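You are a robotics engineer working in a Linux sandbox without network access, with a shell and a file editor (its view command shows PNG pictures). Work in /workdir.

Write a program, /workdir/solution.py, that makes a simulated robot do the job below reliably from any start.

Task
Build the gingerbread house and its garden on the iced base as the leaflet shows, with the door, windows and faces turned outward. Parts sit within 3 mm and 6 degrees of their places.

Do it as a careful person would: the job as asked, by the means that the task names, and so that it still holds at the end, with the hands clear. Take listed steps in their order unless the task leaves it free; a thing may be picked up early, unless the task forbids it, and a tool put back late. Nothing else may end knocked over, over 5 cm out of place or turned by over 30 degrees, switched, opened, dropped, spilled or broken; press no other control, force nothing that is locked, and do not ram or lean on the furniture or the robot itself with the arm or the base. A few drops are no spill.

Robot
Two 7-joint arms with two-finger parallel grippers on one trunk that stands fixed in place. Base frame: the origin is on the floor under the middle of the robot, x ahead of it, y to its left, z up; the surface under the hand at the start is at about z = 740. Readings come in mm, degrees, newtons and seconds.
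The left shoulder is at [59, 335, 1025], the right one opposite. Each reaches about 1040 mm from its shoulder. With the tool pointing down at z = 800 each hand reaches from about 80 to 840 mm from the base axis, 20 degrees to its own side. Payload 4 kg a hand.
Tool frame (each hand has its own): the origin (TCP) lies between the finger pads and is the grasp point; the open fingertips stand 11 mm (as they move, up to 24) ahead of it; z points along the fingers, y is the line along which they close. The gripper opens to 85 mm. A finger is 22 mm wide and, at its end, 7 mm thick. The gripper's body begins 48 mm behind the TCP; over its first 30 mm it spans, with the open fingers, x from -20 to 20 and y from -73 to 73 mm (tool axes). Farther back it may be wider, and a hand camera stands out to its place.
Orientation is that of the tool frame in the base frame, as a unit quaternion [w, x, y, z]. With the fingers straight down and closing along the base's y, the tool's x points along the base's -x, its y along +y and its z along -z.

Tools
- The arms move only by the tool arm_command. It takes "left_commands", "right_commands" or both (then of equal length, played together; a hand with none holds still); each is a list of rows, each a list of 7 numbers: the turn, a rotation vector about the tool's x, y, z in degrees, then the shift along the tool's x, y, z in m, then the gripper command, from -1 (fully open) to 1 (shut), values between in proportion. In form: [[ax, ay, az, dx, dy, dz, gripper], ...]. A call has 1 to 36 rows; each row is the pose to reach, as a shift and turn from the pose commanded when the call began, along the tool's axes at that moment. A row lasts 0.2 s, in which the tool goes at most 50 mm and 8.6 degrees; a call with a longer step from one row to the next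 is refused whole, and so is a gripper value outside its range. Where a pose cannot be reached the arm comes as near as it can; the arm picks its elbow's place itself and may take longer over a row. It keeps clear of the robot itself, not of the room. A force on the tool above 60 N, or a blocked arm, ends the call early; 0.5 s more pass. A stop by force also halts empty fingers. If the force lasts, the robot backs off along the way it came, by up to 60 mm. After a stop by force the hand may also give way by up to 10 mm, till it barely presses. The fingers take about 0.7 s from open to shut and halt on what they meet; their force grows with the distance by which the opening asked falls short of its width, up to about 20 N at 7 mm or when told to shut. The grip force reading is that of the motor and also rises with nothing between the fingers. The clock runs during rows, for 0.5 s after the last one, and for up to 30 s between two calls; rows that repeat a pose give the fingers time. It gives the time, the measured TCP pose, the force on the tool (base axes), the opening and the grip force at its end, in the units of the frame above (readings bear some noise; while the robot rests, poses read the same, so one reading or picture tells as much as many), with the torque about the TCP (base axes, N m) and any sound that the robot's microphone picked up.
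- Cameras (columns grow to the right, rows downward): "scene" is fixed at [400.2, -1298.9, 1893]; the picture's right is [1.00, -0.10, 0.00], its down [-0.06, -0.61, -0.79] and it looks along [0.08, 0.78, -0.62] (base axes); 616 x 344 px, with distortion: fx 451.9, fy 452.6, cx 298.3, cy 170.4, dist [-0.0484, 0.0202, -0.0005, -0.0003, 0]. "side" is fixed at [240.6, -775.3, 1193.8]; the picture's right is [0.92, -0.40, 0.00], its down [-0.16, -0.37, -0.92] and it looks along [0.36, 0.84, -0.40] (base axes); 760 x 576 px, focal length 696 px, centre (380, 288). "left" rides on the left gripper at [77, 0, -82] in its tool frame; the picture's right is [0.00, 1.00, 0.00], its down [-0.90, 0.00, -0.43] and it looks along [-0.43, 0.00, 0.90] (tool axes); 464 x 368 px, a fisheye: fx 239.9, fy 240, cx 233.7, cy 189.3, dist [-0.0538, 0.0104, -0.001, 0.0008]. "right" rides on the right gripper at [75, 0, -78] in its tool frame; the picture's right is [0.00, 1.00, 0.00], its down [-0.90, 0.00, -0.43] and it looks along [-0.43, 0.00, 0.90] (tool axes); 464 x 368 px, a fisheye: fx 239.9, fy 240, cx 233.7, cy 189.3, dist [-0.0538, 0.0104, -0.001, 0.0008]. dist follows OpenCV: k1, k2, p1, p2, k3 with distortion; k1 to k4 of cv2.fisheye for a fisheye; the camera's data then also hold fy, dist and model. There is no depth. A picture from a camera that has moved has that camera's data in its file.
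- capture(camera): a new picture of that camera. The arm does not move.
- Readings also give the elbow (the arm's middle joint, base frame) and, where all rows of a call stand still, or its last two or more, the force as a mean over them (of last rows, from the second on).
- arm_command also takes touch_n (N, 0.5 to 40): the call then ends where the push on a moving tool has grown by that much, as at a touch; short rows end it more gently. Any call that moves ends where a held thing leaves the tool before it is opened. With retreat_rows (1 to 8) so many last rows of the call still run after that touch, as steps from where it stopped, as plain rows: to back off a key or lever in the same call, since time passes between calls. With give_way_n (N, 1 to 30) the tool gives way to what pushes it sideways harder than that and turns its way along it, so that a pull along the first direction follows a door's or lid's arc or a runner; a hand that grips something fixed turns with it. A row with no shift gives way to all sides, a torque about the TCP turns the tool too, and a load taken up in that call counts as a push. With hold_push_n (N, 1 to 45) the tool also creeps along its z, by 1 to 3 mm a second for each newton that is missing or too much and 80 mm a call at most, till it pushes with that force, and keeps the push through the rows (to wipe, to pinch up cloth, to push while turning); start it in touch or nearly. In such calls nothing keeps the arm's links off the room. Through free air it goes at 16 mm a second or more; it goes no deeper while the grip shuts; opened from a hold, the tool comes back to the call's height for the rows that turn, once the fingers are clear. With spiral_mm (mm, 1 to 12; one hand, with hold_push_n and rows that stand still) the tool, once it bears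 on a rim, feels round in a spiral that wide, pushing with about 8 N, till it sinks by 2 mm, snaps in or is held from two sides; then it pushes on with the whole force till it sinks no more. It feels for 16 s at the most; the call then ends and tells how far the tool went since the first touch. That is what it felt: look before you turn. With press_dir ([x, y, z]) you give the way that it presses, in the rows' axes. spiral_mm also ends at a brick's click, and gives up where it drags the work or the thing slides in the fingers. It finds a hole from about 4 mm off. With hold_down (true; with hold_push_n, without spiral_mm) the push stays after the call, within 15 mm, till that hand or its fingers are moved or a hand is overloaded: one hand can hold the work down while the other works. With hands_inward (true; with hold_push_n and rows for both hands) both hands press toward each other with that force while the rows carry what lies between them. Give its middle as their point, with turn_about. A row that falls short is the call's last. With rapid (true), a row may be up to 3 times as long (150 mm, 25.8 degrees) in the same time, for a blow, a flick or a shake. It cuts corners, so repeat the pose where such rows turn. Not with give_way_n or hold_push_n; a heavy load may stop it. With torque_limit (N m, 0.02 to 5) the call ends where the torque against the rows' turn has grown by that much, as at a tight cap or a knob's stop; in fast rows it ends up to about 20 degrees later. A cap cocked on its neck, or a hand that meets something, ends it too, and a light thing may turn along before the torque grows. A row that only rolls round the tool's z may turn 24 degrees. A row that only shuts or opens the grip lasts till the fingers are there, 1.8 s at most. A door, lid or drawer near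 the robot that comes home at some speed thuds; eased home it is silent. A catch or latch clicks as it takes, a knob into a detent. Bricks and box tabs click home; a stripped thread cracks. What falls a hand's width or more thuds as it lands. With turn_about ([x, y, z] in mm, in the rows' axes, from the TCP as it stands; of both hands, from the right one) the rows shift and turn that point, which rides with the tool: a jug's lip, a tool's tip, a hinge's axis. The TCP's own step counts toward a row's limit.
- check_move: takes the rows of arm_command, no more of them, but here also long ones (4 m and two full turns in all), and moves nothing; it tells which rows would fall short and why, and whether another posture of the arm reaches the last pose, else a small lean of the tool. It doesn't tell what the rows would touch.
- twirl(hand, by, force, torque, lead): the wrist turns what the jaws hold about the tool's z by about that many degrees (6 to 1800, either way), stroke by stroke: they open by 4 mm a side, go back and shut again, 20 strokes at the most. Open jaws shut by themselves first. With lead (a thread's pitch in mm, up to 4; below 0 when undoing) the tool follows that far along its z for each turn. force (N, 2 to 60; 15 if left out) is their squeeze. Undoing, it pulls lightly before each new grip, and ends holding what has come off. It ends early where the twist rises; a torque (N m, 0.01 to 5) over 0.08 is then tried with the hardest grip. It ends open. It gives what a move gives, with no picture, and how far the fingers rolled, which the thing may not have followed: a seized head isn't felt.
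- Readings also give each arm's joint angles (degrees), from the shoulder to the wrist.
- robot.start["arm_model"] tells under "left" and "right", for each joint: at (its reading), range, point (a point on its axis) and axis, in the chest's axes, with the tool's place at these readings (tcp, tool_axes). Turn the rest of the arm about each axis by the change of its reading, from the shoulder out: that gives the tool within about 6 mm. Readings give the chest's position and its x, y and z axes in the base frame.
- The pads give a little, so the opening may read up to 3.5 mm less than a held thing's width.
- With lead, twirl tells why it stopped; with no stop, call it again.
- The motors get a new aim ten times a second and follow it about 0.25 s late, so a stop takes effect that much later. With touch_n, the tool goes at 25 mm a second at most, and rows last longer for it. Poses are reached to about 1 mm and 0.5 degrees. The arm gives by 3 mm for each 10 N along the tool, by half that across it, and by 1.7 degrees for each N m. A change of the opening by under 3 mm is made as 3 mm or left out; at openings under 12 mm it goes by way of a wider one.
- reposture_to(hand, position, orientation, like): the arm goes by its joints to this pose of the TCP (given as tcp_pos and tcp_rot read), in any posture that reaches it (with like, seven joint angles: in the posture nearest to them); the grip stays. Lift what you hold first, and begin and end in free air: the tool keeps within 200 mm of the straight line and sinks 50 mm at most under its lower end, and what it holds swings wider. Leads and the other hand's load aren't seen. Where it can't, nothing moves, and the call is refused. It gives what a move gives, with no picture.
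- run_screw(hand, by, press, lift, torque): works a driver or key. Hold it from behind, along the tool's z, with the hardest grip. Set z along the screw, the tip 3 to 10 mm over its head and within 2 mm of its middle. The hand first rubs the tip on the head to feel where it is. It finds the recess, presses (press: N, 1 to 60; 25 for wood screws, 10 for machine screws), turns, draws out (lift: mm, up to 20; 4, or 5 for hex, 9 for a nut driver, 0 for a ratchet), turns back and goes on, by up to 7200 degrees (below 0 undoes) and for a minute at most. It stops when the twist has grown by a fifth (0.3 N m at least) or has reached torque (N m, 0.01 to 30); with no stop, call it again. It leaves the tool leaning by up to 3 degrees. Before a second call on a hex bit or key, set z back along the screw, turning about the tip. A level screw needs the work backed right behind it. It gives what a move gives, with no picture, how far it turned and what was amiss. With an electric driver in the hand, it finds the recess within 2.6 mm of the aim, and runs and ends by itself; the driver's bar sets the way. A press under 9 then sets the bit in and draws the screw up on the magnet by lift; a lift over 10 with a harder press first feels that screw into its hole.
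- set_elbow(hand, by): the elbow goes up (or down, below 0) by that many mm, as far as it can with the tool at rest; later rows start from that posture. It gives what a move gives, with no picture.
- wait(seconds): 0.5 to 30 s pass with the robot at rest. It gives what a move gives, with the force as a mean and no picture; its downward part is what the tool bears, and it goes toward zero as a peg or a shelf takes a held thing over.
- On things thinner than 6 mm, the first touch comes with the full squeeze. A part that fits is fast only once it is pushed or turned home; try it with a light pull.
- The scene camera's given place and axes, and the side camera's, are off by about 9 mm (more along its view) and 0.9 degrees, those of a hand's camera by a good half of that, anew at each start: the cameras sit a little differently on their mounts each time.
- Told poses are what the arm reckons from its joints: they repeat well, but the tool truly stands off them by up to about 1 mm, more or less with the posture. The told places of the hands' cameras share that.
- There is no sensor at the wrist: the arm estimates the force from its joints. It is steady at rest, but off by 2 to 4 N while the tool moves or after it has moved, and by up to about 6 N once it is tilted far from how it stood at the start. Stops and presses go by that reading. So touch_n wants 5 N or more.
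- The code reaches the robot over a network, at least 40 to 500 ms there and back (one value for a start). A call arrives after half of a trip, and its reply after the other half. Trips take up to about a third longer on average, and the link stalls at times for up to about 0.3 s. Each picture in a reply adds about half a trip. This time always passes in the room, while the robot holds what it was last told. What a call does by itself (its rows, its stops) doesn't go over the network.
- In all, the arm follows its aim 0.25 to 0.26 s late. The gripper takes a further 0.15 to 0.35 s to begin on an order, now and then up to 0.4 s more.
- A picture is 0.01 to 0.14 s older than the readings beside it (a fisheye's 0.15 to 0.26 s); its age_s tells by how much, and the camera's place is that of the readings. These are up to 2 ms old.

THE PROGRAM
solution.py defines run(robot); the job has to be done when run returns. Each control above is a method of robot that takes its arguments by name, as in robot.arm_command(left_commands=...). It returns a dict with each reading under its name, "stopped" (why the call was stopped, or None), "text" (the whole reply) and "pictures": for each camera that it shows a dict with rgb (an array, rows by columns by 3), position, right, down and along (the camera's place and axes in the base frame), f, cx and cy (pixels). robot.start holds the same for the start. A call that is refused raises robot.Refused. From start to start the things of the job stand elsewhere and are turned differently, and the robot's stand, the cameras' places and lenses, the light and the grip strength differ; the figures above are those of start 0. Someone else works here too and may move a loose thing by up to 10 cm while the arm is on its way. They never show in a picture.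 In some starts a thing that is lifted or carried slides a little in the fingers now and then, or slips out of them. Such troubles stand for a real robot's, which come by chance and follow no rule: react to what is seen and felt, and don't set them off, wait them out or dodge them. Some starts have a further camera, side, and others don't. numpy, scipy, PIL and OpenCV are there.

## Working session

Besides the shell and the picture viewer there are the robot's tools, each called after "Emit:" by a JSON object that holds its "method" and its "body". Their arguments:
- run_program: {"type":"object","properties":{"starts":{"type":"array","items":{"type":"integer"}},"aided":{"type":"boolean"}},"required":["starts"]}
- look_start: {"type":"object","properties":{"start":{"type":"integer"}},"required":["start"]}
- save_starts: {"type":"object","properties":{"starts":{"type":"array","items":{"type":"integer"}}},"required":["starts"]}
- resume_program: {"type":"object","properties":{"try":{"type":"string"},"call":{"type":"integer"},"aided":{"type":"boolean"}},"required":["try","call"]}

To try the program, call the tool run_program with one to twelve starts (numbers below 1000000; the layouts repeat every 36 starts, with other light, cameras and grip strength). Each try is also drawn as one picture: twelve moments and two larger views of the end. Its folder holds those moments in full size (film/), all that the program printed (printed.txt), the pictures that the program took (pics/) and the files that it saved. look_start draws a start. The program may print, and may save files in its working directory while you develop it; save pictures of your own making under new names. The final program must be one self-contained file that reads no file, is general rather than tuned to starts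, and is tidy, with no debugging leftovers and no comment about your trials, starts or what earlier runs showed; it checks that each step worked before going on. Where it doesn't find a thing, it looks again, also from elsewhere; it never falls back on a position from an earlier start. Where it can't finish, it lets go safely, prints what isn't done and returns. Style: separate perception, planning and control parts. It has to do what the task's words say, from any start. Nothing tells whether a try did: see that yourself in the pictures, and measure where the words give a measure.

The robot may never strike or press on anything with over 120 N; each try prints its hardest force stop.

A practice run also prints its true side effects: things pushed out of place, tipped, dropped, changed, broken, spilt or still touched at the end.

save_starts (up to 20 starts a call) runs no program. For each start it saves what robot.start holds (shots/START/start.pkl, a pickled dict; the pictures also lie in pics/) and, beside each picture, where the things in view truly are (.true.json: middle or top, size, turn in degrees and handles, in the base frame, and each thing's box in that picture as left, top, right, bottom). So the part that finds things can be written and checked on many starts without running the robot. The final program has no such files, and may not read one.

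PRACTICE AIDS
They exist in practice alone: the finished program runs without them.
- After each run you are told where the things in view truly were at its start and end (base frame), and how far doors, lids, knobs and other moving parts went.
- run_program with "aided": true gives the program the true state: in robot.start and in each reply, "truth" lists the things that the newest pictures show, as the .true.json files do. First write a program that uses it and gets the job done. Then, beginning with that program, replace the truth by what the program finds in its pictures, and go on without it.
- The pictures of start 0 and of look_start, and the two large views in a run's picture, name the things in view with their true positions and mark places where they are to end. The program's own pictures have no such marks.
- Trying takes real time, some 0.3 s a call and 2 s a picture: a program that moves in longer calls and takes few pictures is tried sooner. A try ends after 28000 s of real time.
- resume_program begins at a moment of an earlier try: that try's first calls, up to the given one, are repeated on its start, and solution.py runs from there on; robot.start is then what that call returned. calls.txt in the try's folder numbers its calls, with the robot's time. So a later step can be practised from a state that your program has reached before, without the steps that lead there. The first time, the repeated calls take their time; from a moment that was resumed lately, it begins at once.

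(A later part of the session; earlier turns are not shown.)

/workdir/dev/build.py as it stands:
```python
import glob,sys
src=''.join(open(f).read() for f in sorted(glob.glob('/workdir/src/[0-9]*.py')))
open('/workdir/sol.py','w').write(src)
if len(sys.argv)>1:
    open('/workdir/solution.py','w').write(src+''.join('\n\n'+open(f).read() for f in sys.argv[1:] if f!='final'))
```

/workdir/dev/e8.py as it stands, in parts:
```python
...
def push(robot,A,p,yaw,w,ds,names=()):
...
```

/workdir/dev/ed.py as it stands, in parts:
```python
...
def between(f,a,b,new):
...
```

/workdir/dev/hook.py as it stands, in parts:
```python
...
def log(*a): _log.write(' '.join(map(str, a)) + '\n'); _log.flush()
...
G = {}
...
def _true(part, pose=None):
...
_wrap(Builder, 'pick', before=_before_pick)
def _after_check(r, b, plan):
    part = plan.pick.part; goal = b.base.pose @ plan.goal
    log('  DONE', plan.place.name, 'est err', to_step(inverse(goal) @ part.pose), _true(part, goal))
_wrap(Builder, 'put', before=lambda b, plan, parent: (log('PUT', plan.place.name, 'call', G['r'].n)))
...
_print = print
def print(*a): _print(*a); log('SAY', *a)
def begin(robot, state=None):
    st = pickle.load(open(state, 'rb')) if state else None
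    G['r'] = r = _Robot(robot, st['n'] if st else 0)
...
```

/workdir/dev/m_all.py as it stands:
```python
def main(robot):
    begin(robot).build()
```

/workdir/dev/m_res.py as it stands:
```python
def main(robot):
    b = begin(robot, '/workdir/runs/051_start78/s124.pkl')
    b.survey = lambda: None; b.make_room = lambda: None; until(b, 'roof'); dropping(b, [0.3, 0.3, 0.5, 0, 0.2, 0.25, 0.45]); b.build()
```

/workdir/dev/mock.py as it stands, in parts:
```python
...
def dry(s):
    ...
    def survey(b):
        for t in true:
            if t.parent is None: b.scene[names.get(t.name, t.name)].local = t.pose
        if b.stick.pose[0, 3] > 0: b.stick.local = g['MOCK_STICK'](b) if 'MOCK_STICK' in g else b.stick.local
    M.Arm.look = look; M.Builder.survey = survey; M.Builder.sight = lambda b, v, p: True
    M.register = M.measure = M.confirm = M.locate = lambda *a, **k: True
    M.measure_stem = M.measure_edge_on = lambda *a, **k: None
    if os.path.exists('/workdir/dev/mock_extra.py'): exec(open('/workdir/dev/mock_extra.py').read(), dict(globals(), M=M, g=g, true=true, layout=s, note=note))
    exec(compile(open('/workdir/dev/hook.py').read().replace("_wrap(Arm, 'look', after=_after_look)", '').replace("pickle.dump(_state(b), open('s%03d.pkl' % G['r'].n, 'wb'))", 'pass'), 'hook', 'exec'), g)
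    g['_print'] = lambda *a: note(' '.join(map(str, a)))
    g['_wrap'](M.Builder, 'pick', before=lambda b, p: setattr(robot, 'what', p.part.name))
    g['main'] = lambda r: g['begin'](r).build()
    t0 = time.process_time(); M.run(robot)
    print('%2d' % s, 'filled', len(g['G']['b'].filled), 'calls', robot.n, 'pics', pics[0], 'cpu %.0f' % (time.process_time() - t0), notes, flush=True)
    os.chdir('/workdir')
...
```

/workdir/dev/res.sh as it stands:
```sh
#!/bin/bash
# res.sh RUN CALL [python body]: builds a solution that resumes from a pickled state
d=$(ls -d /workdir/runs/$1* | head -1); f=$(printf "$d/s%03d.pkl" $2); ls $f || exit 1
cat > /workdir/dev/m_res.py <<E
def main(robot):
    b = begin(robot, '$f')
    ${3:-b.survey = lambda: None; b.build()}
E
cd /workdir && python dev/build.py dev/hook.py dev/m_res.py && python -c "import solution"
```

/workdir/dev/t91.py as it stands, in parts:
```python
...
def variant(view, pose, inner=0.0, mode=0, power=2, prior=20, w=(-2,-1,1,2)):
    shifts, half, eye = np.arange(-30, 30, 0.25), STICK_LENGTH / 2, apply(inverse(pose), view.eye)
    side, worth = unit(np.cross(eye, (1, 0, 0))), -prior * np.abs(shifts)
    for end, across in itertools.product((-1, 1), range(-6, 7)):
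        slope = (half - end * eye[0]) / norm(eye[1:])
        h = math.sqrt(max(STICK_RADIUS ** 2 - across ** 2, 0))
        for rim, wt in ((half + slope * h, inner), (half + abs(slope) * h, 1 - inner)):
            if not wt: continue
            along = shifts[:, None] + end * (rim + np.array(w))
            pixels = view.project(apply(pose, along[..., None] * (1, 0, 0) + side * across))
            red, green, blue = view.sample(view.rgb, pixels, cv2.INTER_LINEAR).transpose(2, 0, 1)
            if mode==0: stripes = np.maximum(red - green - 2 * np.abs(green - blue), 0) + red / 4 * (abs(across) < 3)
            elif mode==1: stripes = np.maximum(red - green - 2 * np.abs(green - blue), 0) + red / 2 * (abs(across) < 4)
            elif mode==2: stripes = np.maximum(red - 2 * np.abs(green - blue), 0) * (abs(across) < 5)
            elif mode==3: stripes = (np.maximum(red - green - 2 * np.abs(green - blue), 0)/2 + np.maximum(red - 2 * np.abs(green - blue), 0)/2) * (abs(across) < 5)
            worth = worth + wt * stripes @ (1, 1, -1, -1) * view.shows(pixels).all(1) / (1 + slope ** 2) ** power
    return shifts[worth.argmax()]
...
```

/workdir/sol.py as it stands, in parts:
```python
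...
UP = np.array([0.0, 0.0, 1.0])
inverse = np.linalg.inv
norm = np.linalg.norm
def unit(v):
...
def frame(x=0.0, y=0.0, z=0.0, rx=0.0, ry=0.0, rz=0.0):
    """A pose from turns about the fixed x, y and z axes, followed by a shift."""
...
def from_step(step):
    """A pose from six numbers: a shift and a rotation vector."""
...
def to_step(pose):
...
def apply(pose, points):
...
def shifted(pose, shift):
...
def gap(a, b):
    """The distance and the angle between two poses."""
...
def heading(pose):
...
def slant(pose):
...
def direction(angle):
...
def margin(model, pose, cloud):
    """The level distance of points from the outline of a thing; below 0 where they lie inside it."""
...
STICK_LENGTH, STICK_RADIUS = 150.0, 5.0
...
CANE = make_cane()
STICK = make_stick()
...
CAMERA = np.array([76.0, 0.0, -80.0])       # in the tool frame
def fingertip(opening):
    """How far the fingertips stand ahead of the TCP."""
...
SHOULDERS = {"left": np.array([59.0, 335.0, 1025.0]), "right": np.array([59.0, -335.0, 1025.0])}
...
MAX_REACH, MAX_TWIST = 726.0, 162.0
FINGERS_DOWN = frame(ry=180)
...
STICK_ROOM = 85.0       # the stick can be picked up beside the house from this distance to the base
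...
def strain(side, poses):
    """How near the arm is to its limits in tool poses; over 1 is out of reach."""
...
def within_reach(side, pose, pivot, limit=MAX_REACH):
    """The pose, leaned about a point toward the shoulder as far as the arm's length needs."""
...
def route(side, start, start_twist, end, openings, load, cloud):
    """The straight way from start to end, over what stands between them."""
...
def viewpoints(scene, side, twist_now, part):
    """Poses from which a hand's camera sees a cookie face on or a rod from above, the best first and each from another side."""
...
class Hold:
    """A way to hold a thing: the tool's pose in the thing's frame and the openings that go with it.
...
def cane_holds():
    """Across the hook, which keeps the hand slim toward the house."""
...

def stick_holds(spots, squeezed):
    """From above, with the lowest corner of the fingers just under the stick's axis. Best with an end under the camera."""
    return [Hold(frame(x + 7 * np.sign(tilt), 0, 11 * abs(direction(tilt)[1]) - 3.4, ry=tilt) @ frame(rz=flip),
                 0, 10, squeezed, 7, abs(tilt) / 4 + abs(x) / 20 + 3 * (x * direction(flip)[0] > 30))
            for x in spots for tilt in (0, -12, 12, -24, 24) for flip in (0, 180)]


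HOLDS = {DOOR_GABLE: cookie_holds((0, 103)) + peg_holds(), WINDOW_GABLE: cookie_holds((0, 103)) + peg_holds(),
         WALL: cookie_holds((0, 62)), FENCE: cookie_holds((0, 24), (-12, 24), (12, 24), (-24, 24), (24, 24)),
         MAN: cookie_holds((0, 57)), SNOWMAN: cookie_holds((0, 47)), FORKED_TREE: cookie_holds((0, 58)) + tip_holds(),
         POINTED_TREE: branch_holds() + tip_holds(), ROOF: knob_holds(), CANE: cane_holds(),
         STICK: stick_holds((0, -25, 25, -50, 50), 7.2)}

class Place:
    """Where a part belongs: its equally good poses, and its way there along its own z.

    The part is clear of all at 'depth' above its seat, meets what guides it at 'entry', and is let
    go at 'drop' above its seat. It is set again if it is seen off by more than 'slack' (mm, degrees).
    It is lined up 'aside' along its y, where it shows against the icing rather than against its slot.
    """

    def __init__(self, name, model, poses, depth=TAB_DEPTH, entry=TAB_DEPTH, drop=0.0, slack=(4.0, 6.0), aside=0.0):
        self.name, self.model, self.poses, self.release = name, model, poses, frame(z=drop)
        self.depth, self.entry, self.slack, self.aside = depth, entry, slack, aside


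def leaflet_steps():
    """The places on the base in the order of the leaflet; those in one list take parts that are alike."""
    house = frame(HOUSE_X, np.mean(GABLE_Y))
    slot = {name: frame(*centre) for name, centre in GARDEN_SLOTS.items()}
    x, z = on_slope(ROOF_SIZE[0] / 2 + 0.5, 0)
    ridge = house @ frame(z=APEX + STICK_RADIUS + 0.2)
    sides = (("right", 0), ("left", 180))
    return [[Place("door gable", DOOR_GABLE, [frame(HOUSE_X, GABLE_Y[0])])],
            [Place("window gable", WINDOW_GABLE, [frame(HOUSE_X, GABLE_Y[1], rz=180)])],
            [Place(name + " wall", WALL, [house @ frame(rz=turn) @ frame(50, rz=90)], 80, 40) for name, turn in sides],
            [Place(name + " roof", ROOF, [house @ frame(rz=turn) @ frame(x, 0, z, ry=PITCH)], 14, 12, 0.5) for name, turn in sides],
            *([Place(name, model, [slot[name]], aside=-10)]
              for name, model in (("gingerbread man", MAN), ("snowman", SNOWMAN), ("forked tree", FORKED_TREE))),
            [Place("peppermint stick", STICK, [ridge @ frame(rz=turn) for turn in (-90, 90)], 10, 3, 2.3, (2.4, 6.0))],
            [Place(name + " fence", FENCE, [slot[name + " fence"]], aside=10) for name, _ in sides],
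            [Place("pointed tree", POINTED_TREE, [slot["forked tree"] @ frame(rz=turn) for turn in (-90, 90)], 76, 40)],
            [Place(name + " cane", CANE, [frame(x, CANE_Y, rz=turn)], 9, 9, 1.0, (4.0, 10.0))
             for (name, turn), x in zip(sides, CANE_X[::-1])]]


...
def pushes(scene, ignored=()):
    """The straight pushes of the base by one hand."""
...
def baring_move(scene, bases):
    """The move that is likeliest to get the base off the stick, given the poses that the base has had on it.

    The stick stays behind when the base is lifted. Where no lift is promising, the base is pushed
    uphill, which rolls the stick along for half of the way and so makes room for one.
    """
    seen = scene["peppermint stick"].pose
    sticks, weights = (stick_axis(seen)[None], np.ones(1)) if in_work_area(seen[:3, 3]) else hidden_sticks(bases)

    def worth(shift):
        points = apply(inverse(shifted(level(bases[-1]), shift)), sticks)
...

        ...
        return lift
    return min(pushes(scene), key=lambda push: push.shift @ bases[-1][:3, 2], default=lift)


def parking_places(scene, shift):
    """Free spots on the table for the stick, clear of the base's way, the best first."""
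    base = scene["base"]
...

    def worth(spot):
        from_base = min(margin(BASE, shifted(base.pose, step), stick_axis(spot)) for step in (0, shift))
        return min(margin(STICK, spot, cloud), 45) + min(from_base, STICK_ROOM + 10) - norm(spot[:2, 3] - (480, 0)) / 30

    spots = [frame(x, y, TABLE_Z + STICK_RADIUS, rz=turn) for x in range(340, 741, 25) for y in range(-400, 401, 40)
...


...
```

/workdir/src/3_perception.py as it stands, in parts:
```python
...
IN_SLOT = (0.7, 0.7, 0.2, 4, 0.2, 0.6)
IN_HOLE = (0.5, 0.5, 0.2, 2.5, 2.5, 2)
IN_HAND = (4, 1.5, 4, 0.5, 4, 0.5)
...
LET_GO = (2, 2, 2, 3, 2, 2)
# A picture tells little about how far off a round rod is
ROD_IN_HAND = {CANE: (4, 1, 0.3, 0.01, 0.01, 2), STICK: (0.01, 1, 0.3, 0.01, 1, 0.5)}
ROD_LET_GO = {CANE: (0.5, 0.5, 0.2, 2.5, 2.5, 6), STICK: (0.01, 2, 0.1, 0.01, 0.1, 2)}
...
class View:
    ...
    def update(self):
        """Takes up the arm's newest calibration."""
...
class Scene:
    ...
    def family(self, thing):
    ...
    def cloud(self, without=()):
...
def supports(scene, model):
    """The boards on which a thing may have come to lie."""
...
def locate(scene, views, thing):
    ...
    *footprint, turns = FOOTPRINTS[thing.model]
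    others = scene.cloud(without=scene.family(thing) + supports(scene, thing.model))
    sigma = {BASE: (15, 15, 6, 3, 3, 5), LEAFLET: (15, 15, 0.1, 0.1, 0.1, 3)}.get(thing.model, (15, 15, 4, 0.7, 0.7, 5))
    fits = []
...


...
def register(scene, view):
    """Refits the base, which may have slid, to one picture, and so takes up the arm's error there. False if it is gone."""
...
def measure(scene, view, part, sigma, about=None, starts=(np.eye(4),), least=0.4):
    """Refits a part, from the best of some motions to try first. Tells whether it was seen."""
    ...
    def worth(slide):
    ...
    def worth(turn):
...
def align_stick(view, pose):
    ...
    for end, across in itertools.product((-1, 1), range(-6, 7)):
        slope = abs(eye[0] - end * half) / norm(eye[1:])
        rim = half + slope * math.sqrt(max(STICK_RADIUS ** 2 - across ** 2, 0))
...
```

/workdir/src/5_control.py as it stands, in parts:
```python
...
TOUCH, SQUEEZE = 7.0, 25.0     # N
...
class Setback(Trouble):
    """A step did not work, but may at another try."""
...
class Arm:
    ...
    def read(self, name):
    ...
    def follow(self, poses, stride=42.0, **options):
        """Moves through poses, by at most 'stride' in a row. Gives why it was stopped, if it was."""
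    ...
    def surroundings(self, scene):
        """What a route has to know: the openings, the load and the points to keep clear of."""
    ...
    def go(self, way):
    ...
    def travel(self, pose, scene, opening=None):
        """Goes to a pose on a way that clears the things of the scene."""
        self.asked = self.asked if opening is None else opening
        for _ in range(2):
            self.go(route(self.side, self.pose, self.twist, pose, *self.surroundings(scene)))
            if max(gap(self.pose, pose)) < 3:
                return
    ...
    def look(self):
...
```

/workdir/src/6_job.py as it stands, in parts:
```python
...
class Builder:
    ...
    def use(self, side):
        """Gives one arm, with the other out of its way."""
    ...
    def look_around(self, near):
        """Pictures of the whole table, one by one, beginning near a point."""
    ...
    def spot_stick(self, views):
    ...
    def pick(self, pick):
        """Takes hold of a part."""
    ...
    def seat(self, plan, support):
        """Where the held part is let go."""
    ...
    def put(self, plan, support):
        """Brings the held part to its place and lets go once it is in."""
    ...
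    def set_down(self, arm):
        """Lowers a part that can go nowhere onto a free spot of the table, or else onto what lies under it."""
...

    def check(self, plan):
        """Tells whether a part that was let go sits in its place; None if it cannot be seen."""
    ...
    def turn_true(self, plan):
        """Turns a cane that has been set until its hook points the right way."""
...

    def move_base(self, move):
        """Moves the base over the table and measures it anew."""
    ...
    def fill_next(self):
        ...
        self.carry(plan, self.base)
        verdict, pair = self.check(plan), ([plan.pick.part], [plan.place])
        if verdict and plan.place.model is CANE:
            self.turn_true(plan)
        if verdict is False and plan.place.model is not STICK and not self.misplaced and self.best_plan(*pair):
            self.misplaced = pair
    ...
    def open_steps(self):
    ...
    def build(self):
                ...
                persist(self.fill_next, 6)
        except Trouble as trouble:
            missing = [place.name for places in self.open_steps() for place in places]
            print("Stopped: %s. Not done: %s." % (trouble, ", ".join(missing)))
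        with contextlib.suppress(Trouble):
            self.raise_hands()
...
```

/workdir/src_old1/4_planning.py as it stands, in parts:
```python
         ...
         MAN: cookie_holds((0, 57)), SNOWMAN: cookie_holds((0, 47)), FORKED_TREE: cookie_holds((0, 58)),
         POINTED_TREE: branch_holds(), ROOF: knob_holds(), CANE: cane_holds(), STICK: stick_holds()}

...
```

```bash
cd /workdir; cp -r src src_bak_ctx13; cat > dev/ed36.py <<'E'
from dev.ed import *
sub(3,'''    others = scene.cloud(without=scene.family(thing) + supports(scene, thing.model))''',
      '''    others = scene.cloud(without=scene.family(thing) + supports(scene, thing.model) + [scene["peppermint stick"]])''')
sub(3,'''        slope = abs(eye[0] - end * half) / norm(eye[1:])''','''        slope = (half - end * eye[0]) / norm(eye[1:])''')
sub(3,'IN_HOLE = (0.5, 0.5, 0.2, 2.5, 2.5, 2)','IN_HOLE = (0.5, 0.5, 0.2, 2.5, 2.5, 0.4)')
sub(3,'CANE: (4, 1, 0.3, 0.01, 0.01, 2)','CANE: (4, 1, 0.3, 0.01, 0.01, 0.4)')
sub(5,'''        for _ in range(2):
            self.go(route(self.side, self.pose, self.twist, pose, *self.surroundings(scene)))
            if max(gap(self.pose, pose)) < 3:''','''        for tolerance in (3, 3, 6):
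            self.go(route(self.side, self.pose, self.twist, pose, *self.surroundings(scene)))
            if max(gap(self.pose, pose)) < tolerance:''')
sub(4,'''    return min(pushes(scene), key=lambda push: push.shift @ bases[-1][:3, 2], default=lift)''',
      '''    return max(pushes(scene), key=lambda push: worth(-push.shift / 2) - norm(push.shift) / 1000, default=lift)''')
between(4,'def stick_holds(','HOLDS = {','''def stick_holds():
    """From above, with the lowest corner of the fingers just under the stick's axis. Best with an end under the camera."""
    holds = [Hold(frame(x + 7 * np.sign(tilt), 0, 11 * abs(direction(tilt)[1]) - 3.4, ry=tilt) @ frame(rz=flip),
                  0, 10, 7.2, 7, abs(tilt) / 4 + abs(x) / 20)
             for x in (0, -25, 25, -50, 50) for tilt in (0, -12, 12, -24, 24) for flip in (0, 180)]
    for hold in holds:
        hold.cost += 0 if 42 < abs(apply(hold.tool, CAMERA)[0]) < 130 else 3
    return holds


''')
sub(4,'''CANE: cane_holds(),
         STICK: stick_holds((0, -25, 25, -50, 50), 7.2)}''','''CANE: cane_holds(), STICK: stick_holds()}''')
sub(4,'''        return min(margin(STICK, spot, cloud), 45) + min(from_base, STICK_ROOM + 10) - norm(spot[:2, 3] - (480, 0)) / 30
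''','''        effort = min(strain(side, spot @ hold.tool) for side in SHOULDERS for hold in HOLDS[STICK][:2])
        return (min(margin(STICK, spot, cloud), 45) + min(from_base, STICK_ROOM + 10)
                - norm(spot[:2, 3] - (480, 0)) / 30 - 300 * max(effort - 0.9, 0))
''')
sub(4,'''    go at 'drop' above its seat. It is set again if it is seen off by more than 'slack' (mm, degrees).
''','''    go at 'drop' above its seat. It may be seen off by 'slack' (mm sideways, degrees of tilt and of turn).
''')
sub(4,'slack=(4.0, 6.0), aside','slack=(4, 6, 6), aside')
sub(4,'''        self.depth, self.entry, self.slack, self.aside = depth, entry, slack, aside
''','''        self.depth, self.entry, self.slack, self.aside = depth, entry, slack, aside

    def accepts(self, goal, pose):
        middle = frame(*self.model.middle)
        error = to_step(inverse(goal @ middle) @ pose @ middle)
        return bool(np.less((norm(error[:2]), norm(error[3:5]), abs(error[5])), self.slack).all() and -4 < error[2] < 2.5)
''')
sub(4,'10, 3, 2.3, (2.4, 6.0))','10, 3, 2.3, (2, 6, 6))')
sub(4,'9, 9, 1.0, (4.0, 10.0))','9, 9, 1.0, (4, 9, 3.5))')
sub(4,'''def parking_places(scene, shift):''','''def end_push(stick, goal):
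    """The hand, its first pose and the shift with which shut fingers push the stick along the ridge to its goal."""
    off = (inverse(goal) @ stick.pose)[0, 3]
    outward = goal[:3, 0] * np.sign(off)
    corner, shift = goal[:3, 3] + outward * STICK_LENGTH / 2 + UP * 2.3, -outward * (abs(off) + 6)
    upright = [frame(*corner + outward * 11, rz=heading(goal) + flip) @ FINGERS_DOWN @ frame(z=-fingertip(0)) for flip in (0, 180)]
    side, tool = min(((side, within_reach(side, tool, corner, MAX_REACH - 25)) for side in SHOULDERS for tool in upright),
                     key=lambda option: strain(*option) + slant(option[1] @ FINGERS_DOWN) / 20)
    return side, shifted(tool, -shift), shift


def parking_places(scene, shift):''')
between(6,'    def check(self, plan):','    def move_base(','''    def sightings(self, plan):
        """Looks at a part that was let go from up to three sides, one by one. Gives its pose on the base each time it is seen."""
        arm, part, before = self.use(plan.pick.side), plan.pick.part, self.base.pose
        part.put(before @ plan.goal, self.base)
        for pose in itertools.islice(viewpoints(self.scene, arm.side, arm.twist, part), 3):
            arm.travel(pose, self.scene, 85.0)
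            view = arm.look()
            seen = register(self.scene, view) and measure(self.scene, view, part, ROD_LET_GO.get(part.model, LET_GO))
            found, part.local = part.local, plan.goal
            if max(gap(before, self.base.pose)) < 3:      # so small a change is the arm's error rather than the base's
                self.base.put(before, None)
            if seen:
                yield found

    def check(self, plan, looks=3):
        """Tells whether a part that was let go sits in its place; None if it cannot be seen."""
        errors = []
        for pose in itertools.islice(self.sightings(plan), looks):
            if plan.place.accepts(plan.goal, pose):
                return True
            errors.append(to_step(inverse(plan.goal) @ pose))
        if not errors:
            return None
        plan.pick.part.local = plan.goal @ from_step(np.median(errors, axis=0))
        return False

    def centre_stick(self, plan):
        """Checks the stick on the ridge, and pushes it true by an end where need be."""
        for _ in range(2):
            if (verdict := self.check(plan, 1)) is not False:
                break
            side, start, shift = end_push(self.stick, self.base.pose @ plan.goal)
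            arm, back = self.use(side), -4 * unit(shift)
            with contextlib.suppress(Setback):
                arm.travel(shifted(start, UP * 25), self.scene, 0.0)
                arm.follow([start, shifted(start, shift)], 3.5, touch_n=TOUCH)
                arm.shift([back, back + UP * 25], 6)
        else:
            verdict = self.check(plan)
        if verdict is None and any(self.spot_stick([view]) for view in self.look_around(self.base.pose[:3, 3])):
            raise Setback("the stick has fallen off the ridge")
        return verdict

''')
sub(6,'''        verdict, pair = self.check(plan), ([plan.pick.part], [plan.place])
        if verdict and plan.place.model is CANE:
            self.turn_true(plan)
''','''        verdict = self.centre_stick(plan) if plan.place.model is STICK else self.check(plan)
        pair = [plan.pick.part], [plan.place]
''')
sub(6,'''        except Trouble as trouble:
            missing = [place.name for places in self.open_steps() for place in places]
            print("Stopped: %s. Not done: %s." % (trouble, ", ".join(missing)))
''','''        except Exception as trouble:    # whatever stops the job, the hands end empty and clear
            missing = [place.name for places in self.open_steps() for place in places]
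            print("Stopped: %s. Not done: %s." % (trouble, ", ".join(missing)))
            for arm in self.arms.values():
                if arm.load:
                    self.set_down(arm)
''')
E
python -m dev.ed36 && python - <<'E'
s=open('/workdir/dev/hook.py').read()
s=s.replace("def _after_check(r, b, plan):\n    part = plan.pick.part; goal = b.base.pose @ plan.goal\n    log('  DONE', plan.place.name, 'est err', to_step(inverse(goal) @ part.pose), _true(part, goal))",
"def _after_check(r, b, plan, looks=3):\n    part = plan.pick.part; goal = b.base.pose @ plan.goal\n    log('  DONE', plan.place.name, r, 'est', G.pop('est', ''), _true(part, goal))\n_wrap(Place, 'accepts', after=lambda r, pl, goal, pose: G.update(est=to_step(inverse(goal) @ pose).round(1)))\n_wrap(globals(), 'end_push', after=lambda r, *a: log('NUDGE', r[0], to_step(r[1] @ FINGERS_DOWN), r[2]))")
s=s.replace("def print(*a): _print(*a); log('SAY', *a)","def print(*a):\n    _print(*a); log('SAY', *a)\n    if sys.exc_info()[0] and not issubclass(sys.exc_info()[0], Trouble): log(traceback.format_exc())")
open('/workdir/dev/hook.py','w').write(s)
E
grep -n "PICK pepp" runs/061_start108/log.txt runs/061_start112/log.txt runs/061_start127/log.txt| cut -c1-150; python dev/build.py; python -c "import sol"
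```

```text
runs/061_start108/log.txt:304:PICK peppermint stick left call 205 cost 7.1 lean 0 hold [ 62.07  -0.    22.75  18.82   0.   179.01] cpu 161
runs/061_start108/log.txt:309:PICK peppermint stick left call 207 cost 7.1 lean 0 hold [ 62.07  -0.    22.75  18.82   0.   179.01] cpu 171
runs/061_start108/log.txt:559:PICK peppermint stick right call 378 cost 7.7 lean 0 hold [-62.07   0.    22.75   0.   -12.     0.  ] cpu 271
runs/061_start108/log.txt:564:PICK peppermint stick left call 380 cost 6.5 lean 0 hold [37.07  0.   22.75  0.   12.    0.  ] cpu 272
runs/061_start108/log.txt:570:PICK peppermint stick left call 383 cost 7.7 lean 0 hold [ 62.07  -0.    22.75  18.82   0.   179.01] cpu 272
runs/061_start112/log.txt:105:PICK peppermint stick left call 69 cost 1.6 lean 0 hold [  0.  -0.  21.   0.  -0. 180.] cpu 63
runs/061_start112/log.txt:467:PICK peppermint stick left call 316 cost 1.6 lean 0 hold [  0.  -0.  21.   0.  -0. 180.] cpu 240
runs/061_start127/log.txt:46:PICK peppermint stick left call 27 cost 4.6 lean 0 hold [-12.07  -0.    22.75 -18.82  -0.   179.01] cpu 35
runs/061_start127/log.txt:51:PICK peppermint stick left call 29 cost 4.6 lean 0 hold [-12.07  -0.    22.75 -18.82  -0.   179.01] cpu 45
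runs/061_start127/log.txt:320:PICK peppermint stick right call 210 cost 1.6 lean 0 hold [-0.  0. 21.  0. -0.  0.] cpu 142
runs/061_start127/log.txt:330:PICK peppermint stick right call 215 cost 1.6 lean 0 hold [-0.  0. 21.  0. -0.  0.] cpu 143
runs/061_start127/log.txt:338:PICK peppermint stick right call 219 cost 1.6 lean 0 hold [-0.  0. 21.  0. -0.  0.] cpu 144
```

```bash
cd /workdir; dev/res.sh 061_start112 316 "b.survey = lambda: None; b.make_room = lambda: None; until(b, 'stick'); seat = b.seat; b.seat = lambda p, s: seat(p, s) @ frame(6); b.build()"
```

```text
/workdir/runs/061_start112/s316.pkl
```

Emit:
{"method": "resume_program", "body": {"try": "runs/061_start112", "call": 316, "aided": true}}

```text
start 112: the program ran to its end; ended at 922 s after 26 calls; force stops 0; side effects: none; picture: runs/062_start112/film.png
truly, at the start (base frame, mm): iced gingerbread base middle [507.0, 30.0, 754.0], turned -178.0 degrees; gingerbread wall middle [657.0, 327.0, 783.0], turned -86.0 degrees; gingerbread wall middle [705.0, 330.0, 783.0], turned -86.0 degrees; gingerbread door gable middle [753.0, 334.0, 813.0], turned -86.0 degrees; gingerbread window gable middle [801.0, 337.0, 813.0], turned -86.0 degrees; gingerbread fence middle [640.0, -193.0, 770.0], turned -75.0 degrees; gingerbread fence middle [667.0, -293.0, 770.0], turned -75.0 degrees; gingerbread man middle [698.0, -159.0, 787.0], turned -75.0 degrees; snowman cookie middle [717.0, -231.0, 781.0], turned -75.0 degrees; forked tree cookie middle [766.0, -160.0, 790.0], turned -75.0 degrees; pointed tree cookie middle [792.0, -260.0, 794.0], turned -75.0 degrees; gingerbread roof middle [498.0, 423.0, 753.0], turned -111.0 degrees; candy cane middle [718.0, -313.0, 784.0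], turned -75.0 degrees; gingerbread roof middle [485.0, -286.0, 753.0], turned 145.0 degrees; candy cane middle [757.0, -303.0, 784.0], turned -75.0 degrees; peppermint stick middle [481.0, 162.0, 745.0], turned 153.0 degrees
truly, at the end (base frame, mm): iced gingerbread base middle [538.0, 28.0, 748.0], turned -178.0 degrees; gingerbread wall middle [519.0, -7.0, 793.0], turned -88.0 degrees; gingerbread wall middle [620.0, -5.0, 793.0], turned 92.0 degrees; gingerbread door gable middle [567.0, 44.0, 811.0], turned -179.0 degrees; gingerbread window gable middle [571.0, -56.0, 811.0], turned 2.0 degrees; gingerbread fence middle [640.0, -193.0, 770.0], turned -75.0 degrees; gingerbread fence middle [667.0, -293.0, 770.0], turned -75.0 degrees; gingerbread man middle [496.0, 99.0, 785.0], turned -178.0 degrees; snowman cookie middle [432.0, 61.0, 779.0], turned -178.0 degrees; forked tree cookie middle [435.0, -24.0, 788.0], turned -178.0 degrees; pointed tree cookie middle [792.0, -260.0, 794.0], turned -75.0 degrees; gingerbread roof middle [618.0, -5.0, 854.0], turned 2.0 degrees; candy cane middle [719.0, -314.0, 784.0], turned -75.0 degrees; gingerbread roof middle [520.0, -7.0, 854.0], turned -178.0 degrees; candy cane middle [757.0, -304.0, 784.0], turned -75.0 degrees; peppermint stick middle [569.0, -6.0, 884.0], turned 2.0 degrees
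```

```bash
cd /workdir; sed -n '/^PUT/,$p' runs/062_start112/log.txt | sed -e 's/  */ /g' | cut -c1-190
```

```text
PUT peppermint stick call 324
 move 325 left [570.32 -12.4 926.13] err [ 0.37 0.59 -0.09 -0.02 -0.01 0.05] F [-0.5, 0.1, -0.6] w 9.2 8.6 j [ 24 50 -23 56 18 78 45] tw 45 t 875.9 
 look v326 left t 875.9
 fit base 1 [ 0.05 0.7 0. -0. -0. 0.01] 70/81
 measured True peppermint stick true nt stick [ 0.13 0.15 -0.02] dyaw -0.6 tilt 6
 move 327 left [570.01 -11.61 919.26] err [ 0.47 0.17 -0.05 0.05 -0.11 0.07] F [0.8, 0.2, -0.1] w 9.2 8.4 j [ 23 49 -24 58 18 75 45] tw 45 t 877.6 
 !! call 328 arm_command stopped in row 7 (left hand): the force on the tool changed by as much as was asked; the commanded pose now lies on the row's line, as far along as the tool got []
 text: time_s: 879.7 | left_tcp_pos: [569.0, -12.6, 906.5] | left_tcp_rot: [0.006, 0.716, -0.698, 0.006] | left_ft_force: [1.5, -1.2, 1.3] | left_ft_torque: [0.03, 0.27, 0.02] | left_gripper
 move 328 left [570. -11.65 906.27] err [ 0.26 0.13 -1.15 0.04 -0.08 0.05] F [1.5, -1.2, 1.3] w 9.2 9.1 j [ 23 50 -24 59 18 74 45] tw 45 t 879.7 stopped in row 7 (left hand): the force on th
 grip 329 left 17 16.8 0.0
 move 330 left [569.83 -11.99 957.42] err [ 0.17 0.34 -0.01 -0. 0. 0. ] F [0.7, -1.2, -1.2] w 16.8 0.0 j [ 24 48 -24 54 17 81 46] tw 46 t 883.4 
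 move 331 left [544.31 37.35 979.92] err [-1.1 -1.36 0.39 0.4 -0.08 0.09] F [0.1, -0.1, -0.5] w 85.2 0.0 j [ -2 29 -36 95 2 37 44] tw 45 t 887.1 
 look v332 left t 887.1
 fit base 1 [-0.07 -0.97 0. -0. -0. 0.02] 53/71
 measured True peppermint stick true nt stick [-0.37 -0.43 1.22] dyaw -0.0 tilt 4
 DONE peppermint stick False est [ 7.2 0.3 -0. -0. -0. 0.4] true nt stick [ 6.87 -0.17 1.21] dyaw 0.4 tilt 4
NUDGE right [ 572.96 -106.59 909.28 -0. -0. -88.37] [-0.38 13.24 -0. ]
 move 333 left [ 440. 620. 1070.] err [ 0.64 -0.09 1.31 0.07 0.06 0.16] F [0.5, -1.0, -0.2] w 85.2 0.1 j [-46 24 -14 72 6 84 52] tw 45 t 891.6 
 move 335 right [ 572.96 -106.59 934.28] err [ 0.68 -2.19 0.17 0.13 0.37 -0.01] F [0.3, -0.2, 2.4] w 0.0 30.9 j [ 4 45 -40 70 28 74 49] tw -56 t 898.7 
 move 336 right [572.59 -93.34 909.28] err [ 0.01 -0.97 -0.77 0.05 0.13 -0.17] F [0.0, 0.2, 1.8] w 0.0 31.6 j [ 5 47 -40 71 30 72 47] tw -55 t 901.8 
 move 337 right [571.73 -97.36 935.04] err [ 0.71 -0.64 -0.47 -0.05 0.16 -0.13] F [-0.4, 0.1, 0.0] w 0.0 30.7 j [ 5 45 -41 70 29 75 48] tw -56 t 903.6 
 move 338 right [ 440. -620. 1070.] err [ 0.67 -0.08 -0.73 -0.37 0.15 0.14] F [0.2, 1.2, 1.6] w 0.0 31.4 j [-55 26 -29 72 12 85 57] tw -55 t 907.5 
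 move 339 left [544.31 37.35 979.92] err [ 0.24 -0.25 -0.85 0.13 0.02 -0.24] F [1.1, 0.0, -0.5] w 85.2 0.1 j [ -2 29 -36 95 2 37 44] tw 45 t 913.2 
 look v340 left t 913.2
 fit base 1 [-0.03 -0.97 0. -0. 0. 0.04] 54/72
 measured True peppermint stick true nt stick [-0.61 -0.28 1.22] dyaw -0.0 tilt 4
 DONE peppermint stick True est [ 0.5 0.3 -0. -0. 0. 0.4] true nt stick [-0.13 0.03 1.21] dyaw 0.4 tilt 4
 move 341 left [ 500. 210. 1160.] err [-0.49 1.61 0.24 0.12 0.17 -0.08] F [0.0, -0.4, -0.3] w 85.2 0.1 j [-14 29 -56 59 24 103 137] tw 145 t 917.5 
 move 342 right [ 500. -210. 1160.] err [ 0.65 0. -0.28 -0.05 -0.13 -0.29] F [1.3, 0.9, -0.1] w 0.0 31.4 j [-16 30 -63 59 28 104 134] tw -145 t 922.2 
END sim 922.2 pics 4 cpu 45
```

```bash
cd /workdir; python - <<'E'
from dev.ed import *
sub(4,'STICK_LENGTH / 2 + UP * 2.3, -outward','STICK_LENGTH / 2 + UP * 3, -outward')
E
python dev/build.py dev/hook.py dev/m_all.py; python -c "import solution"
```

```text
(no output)
```

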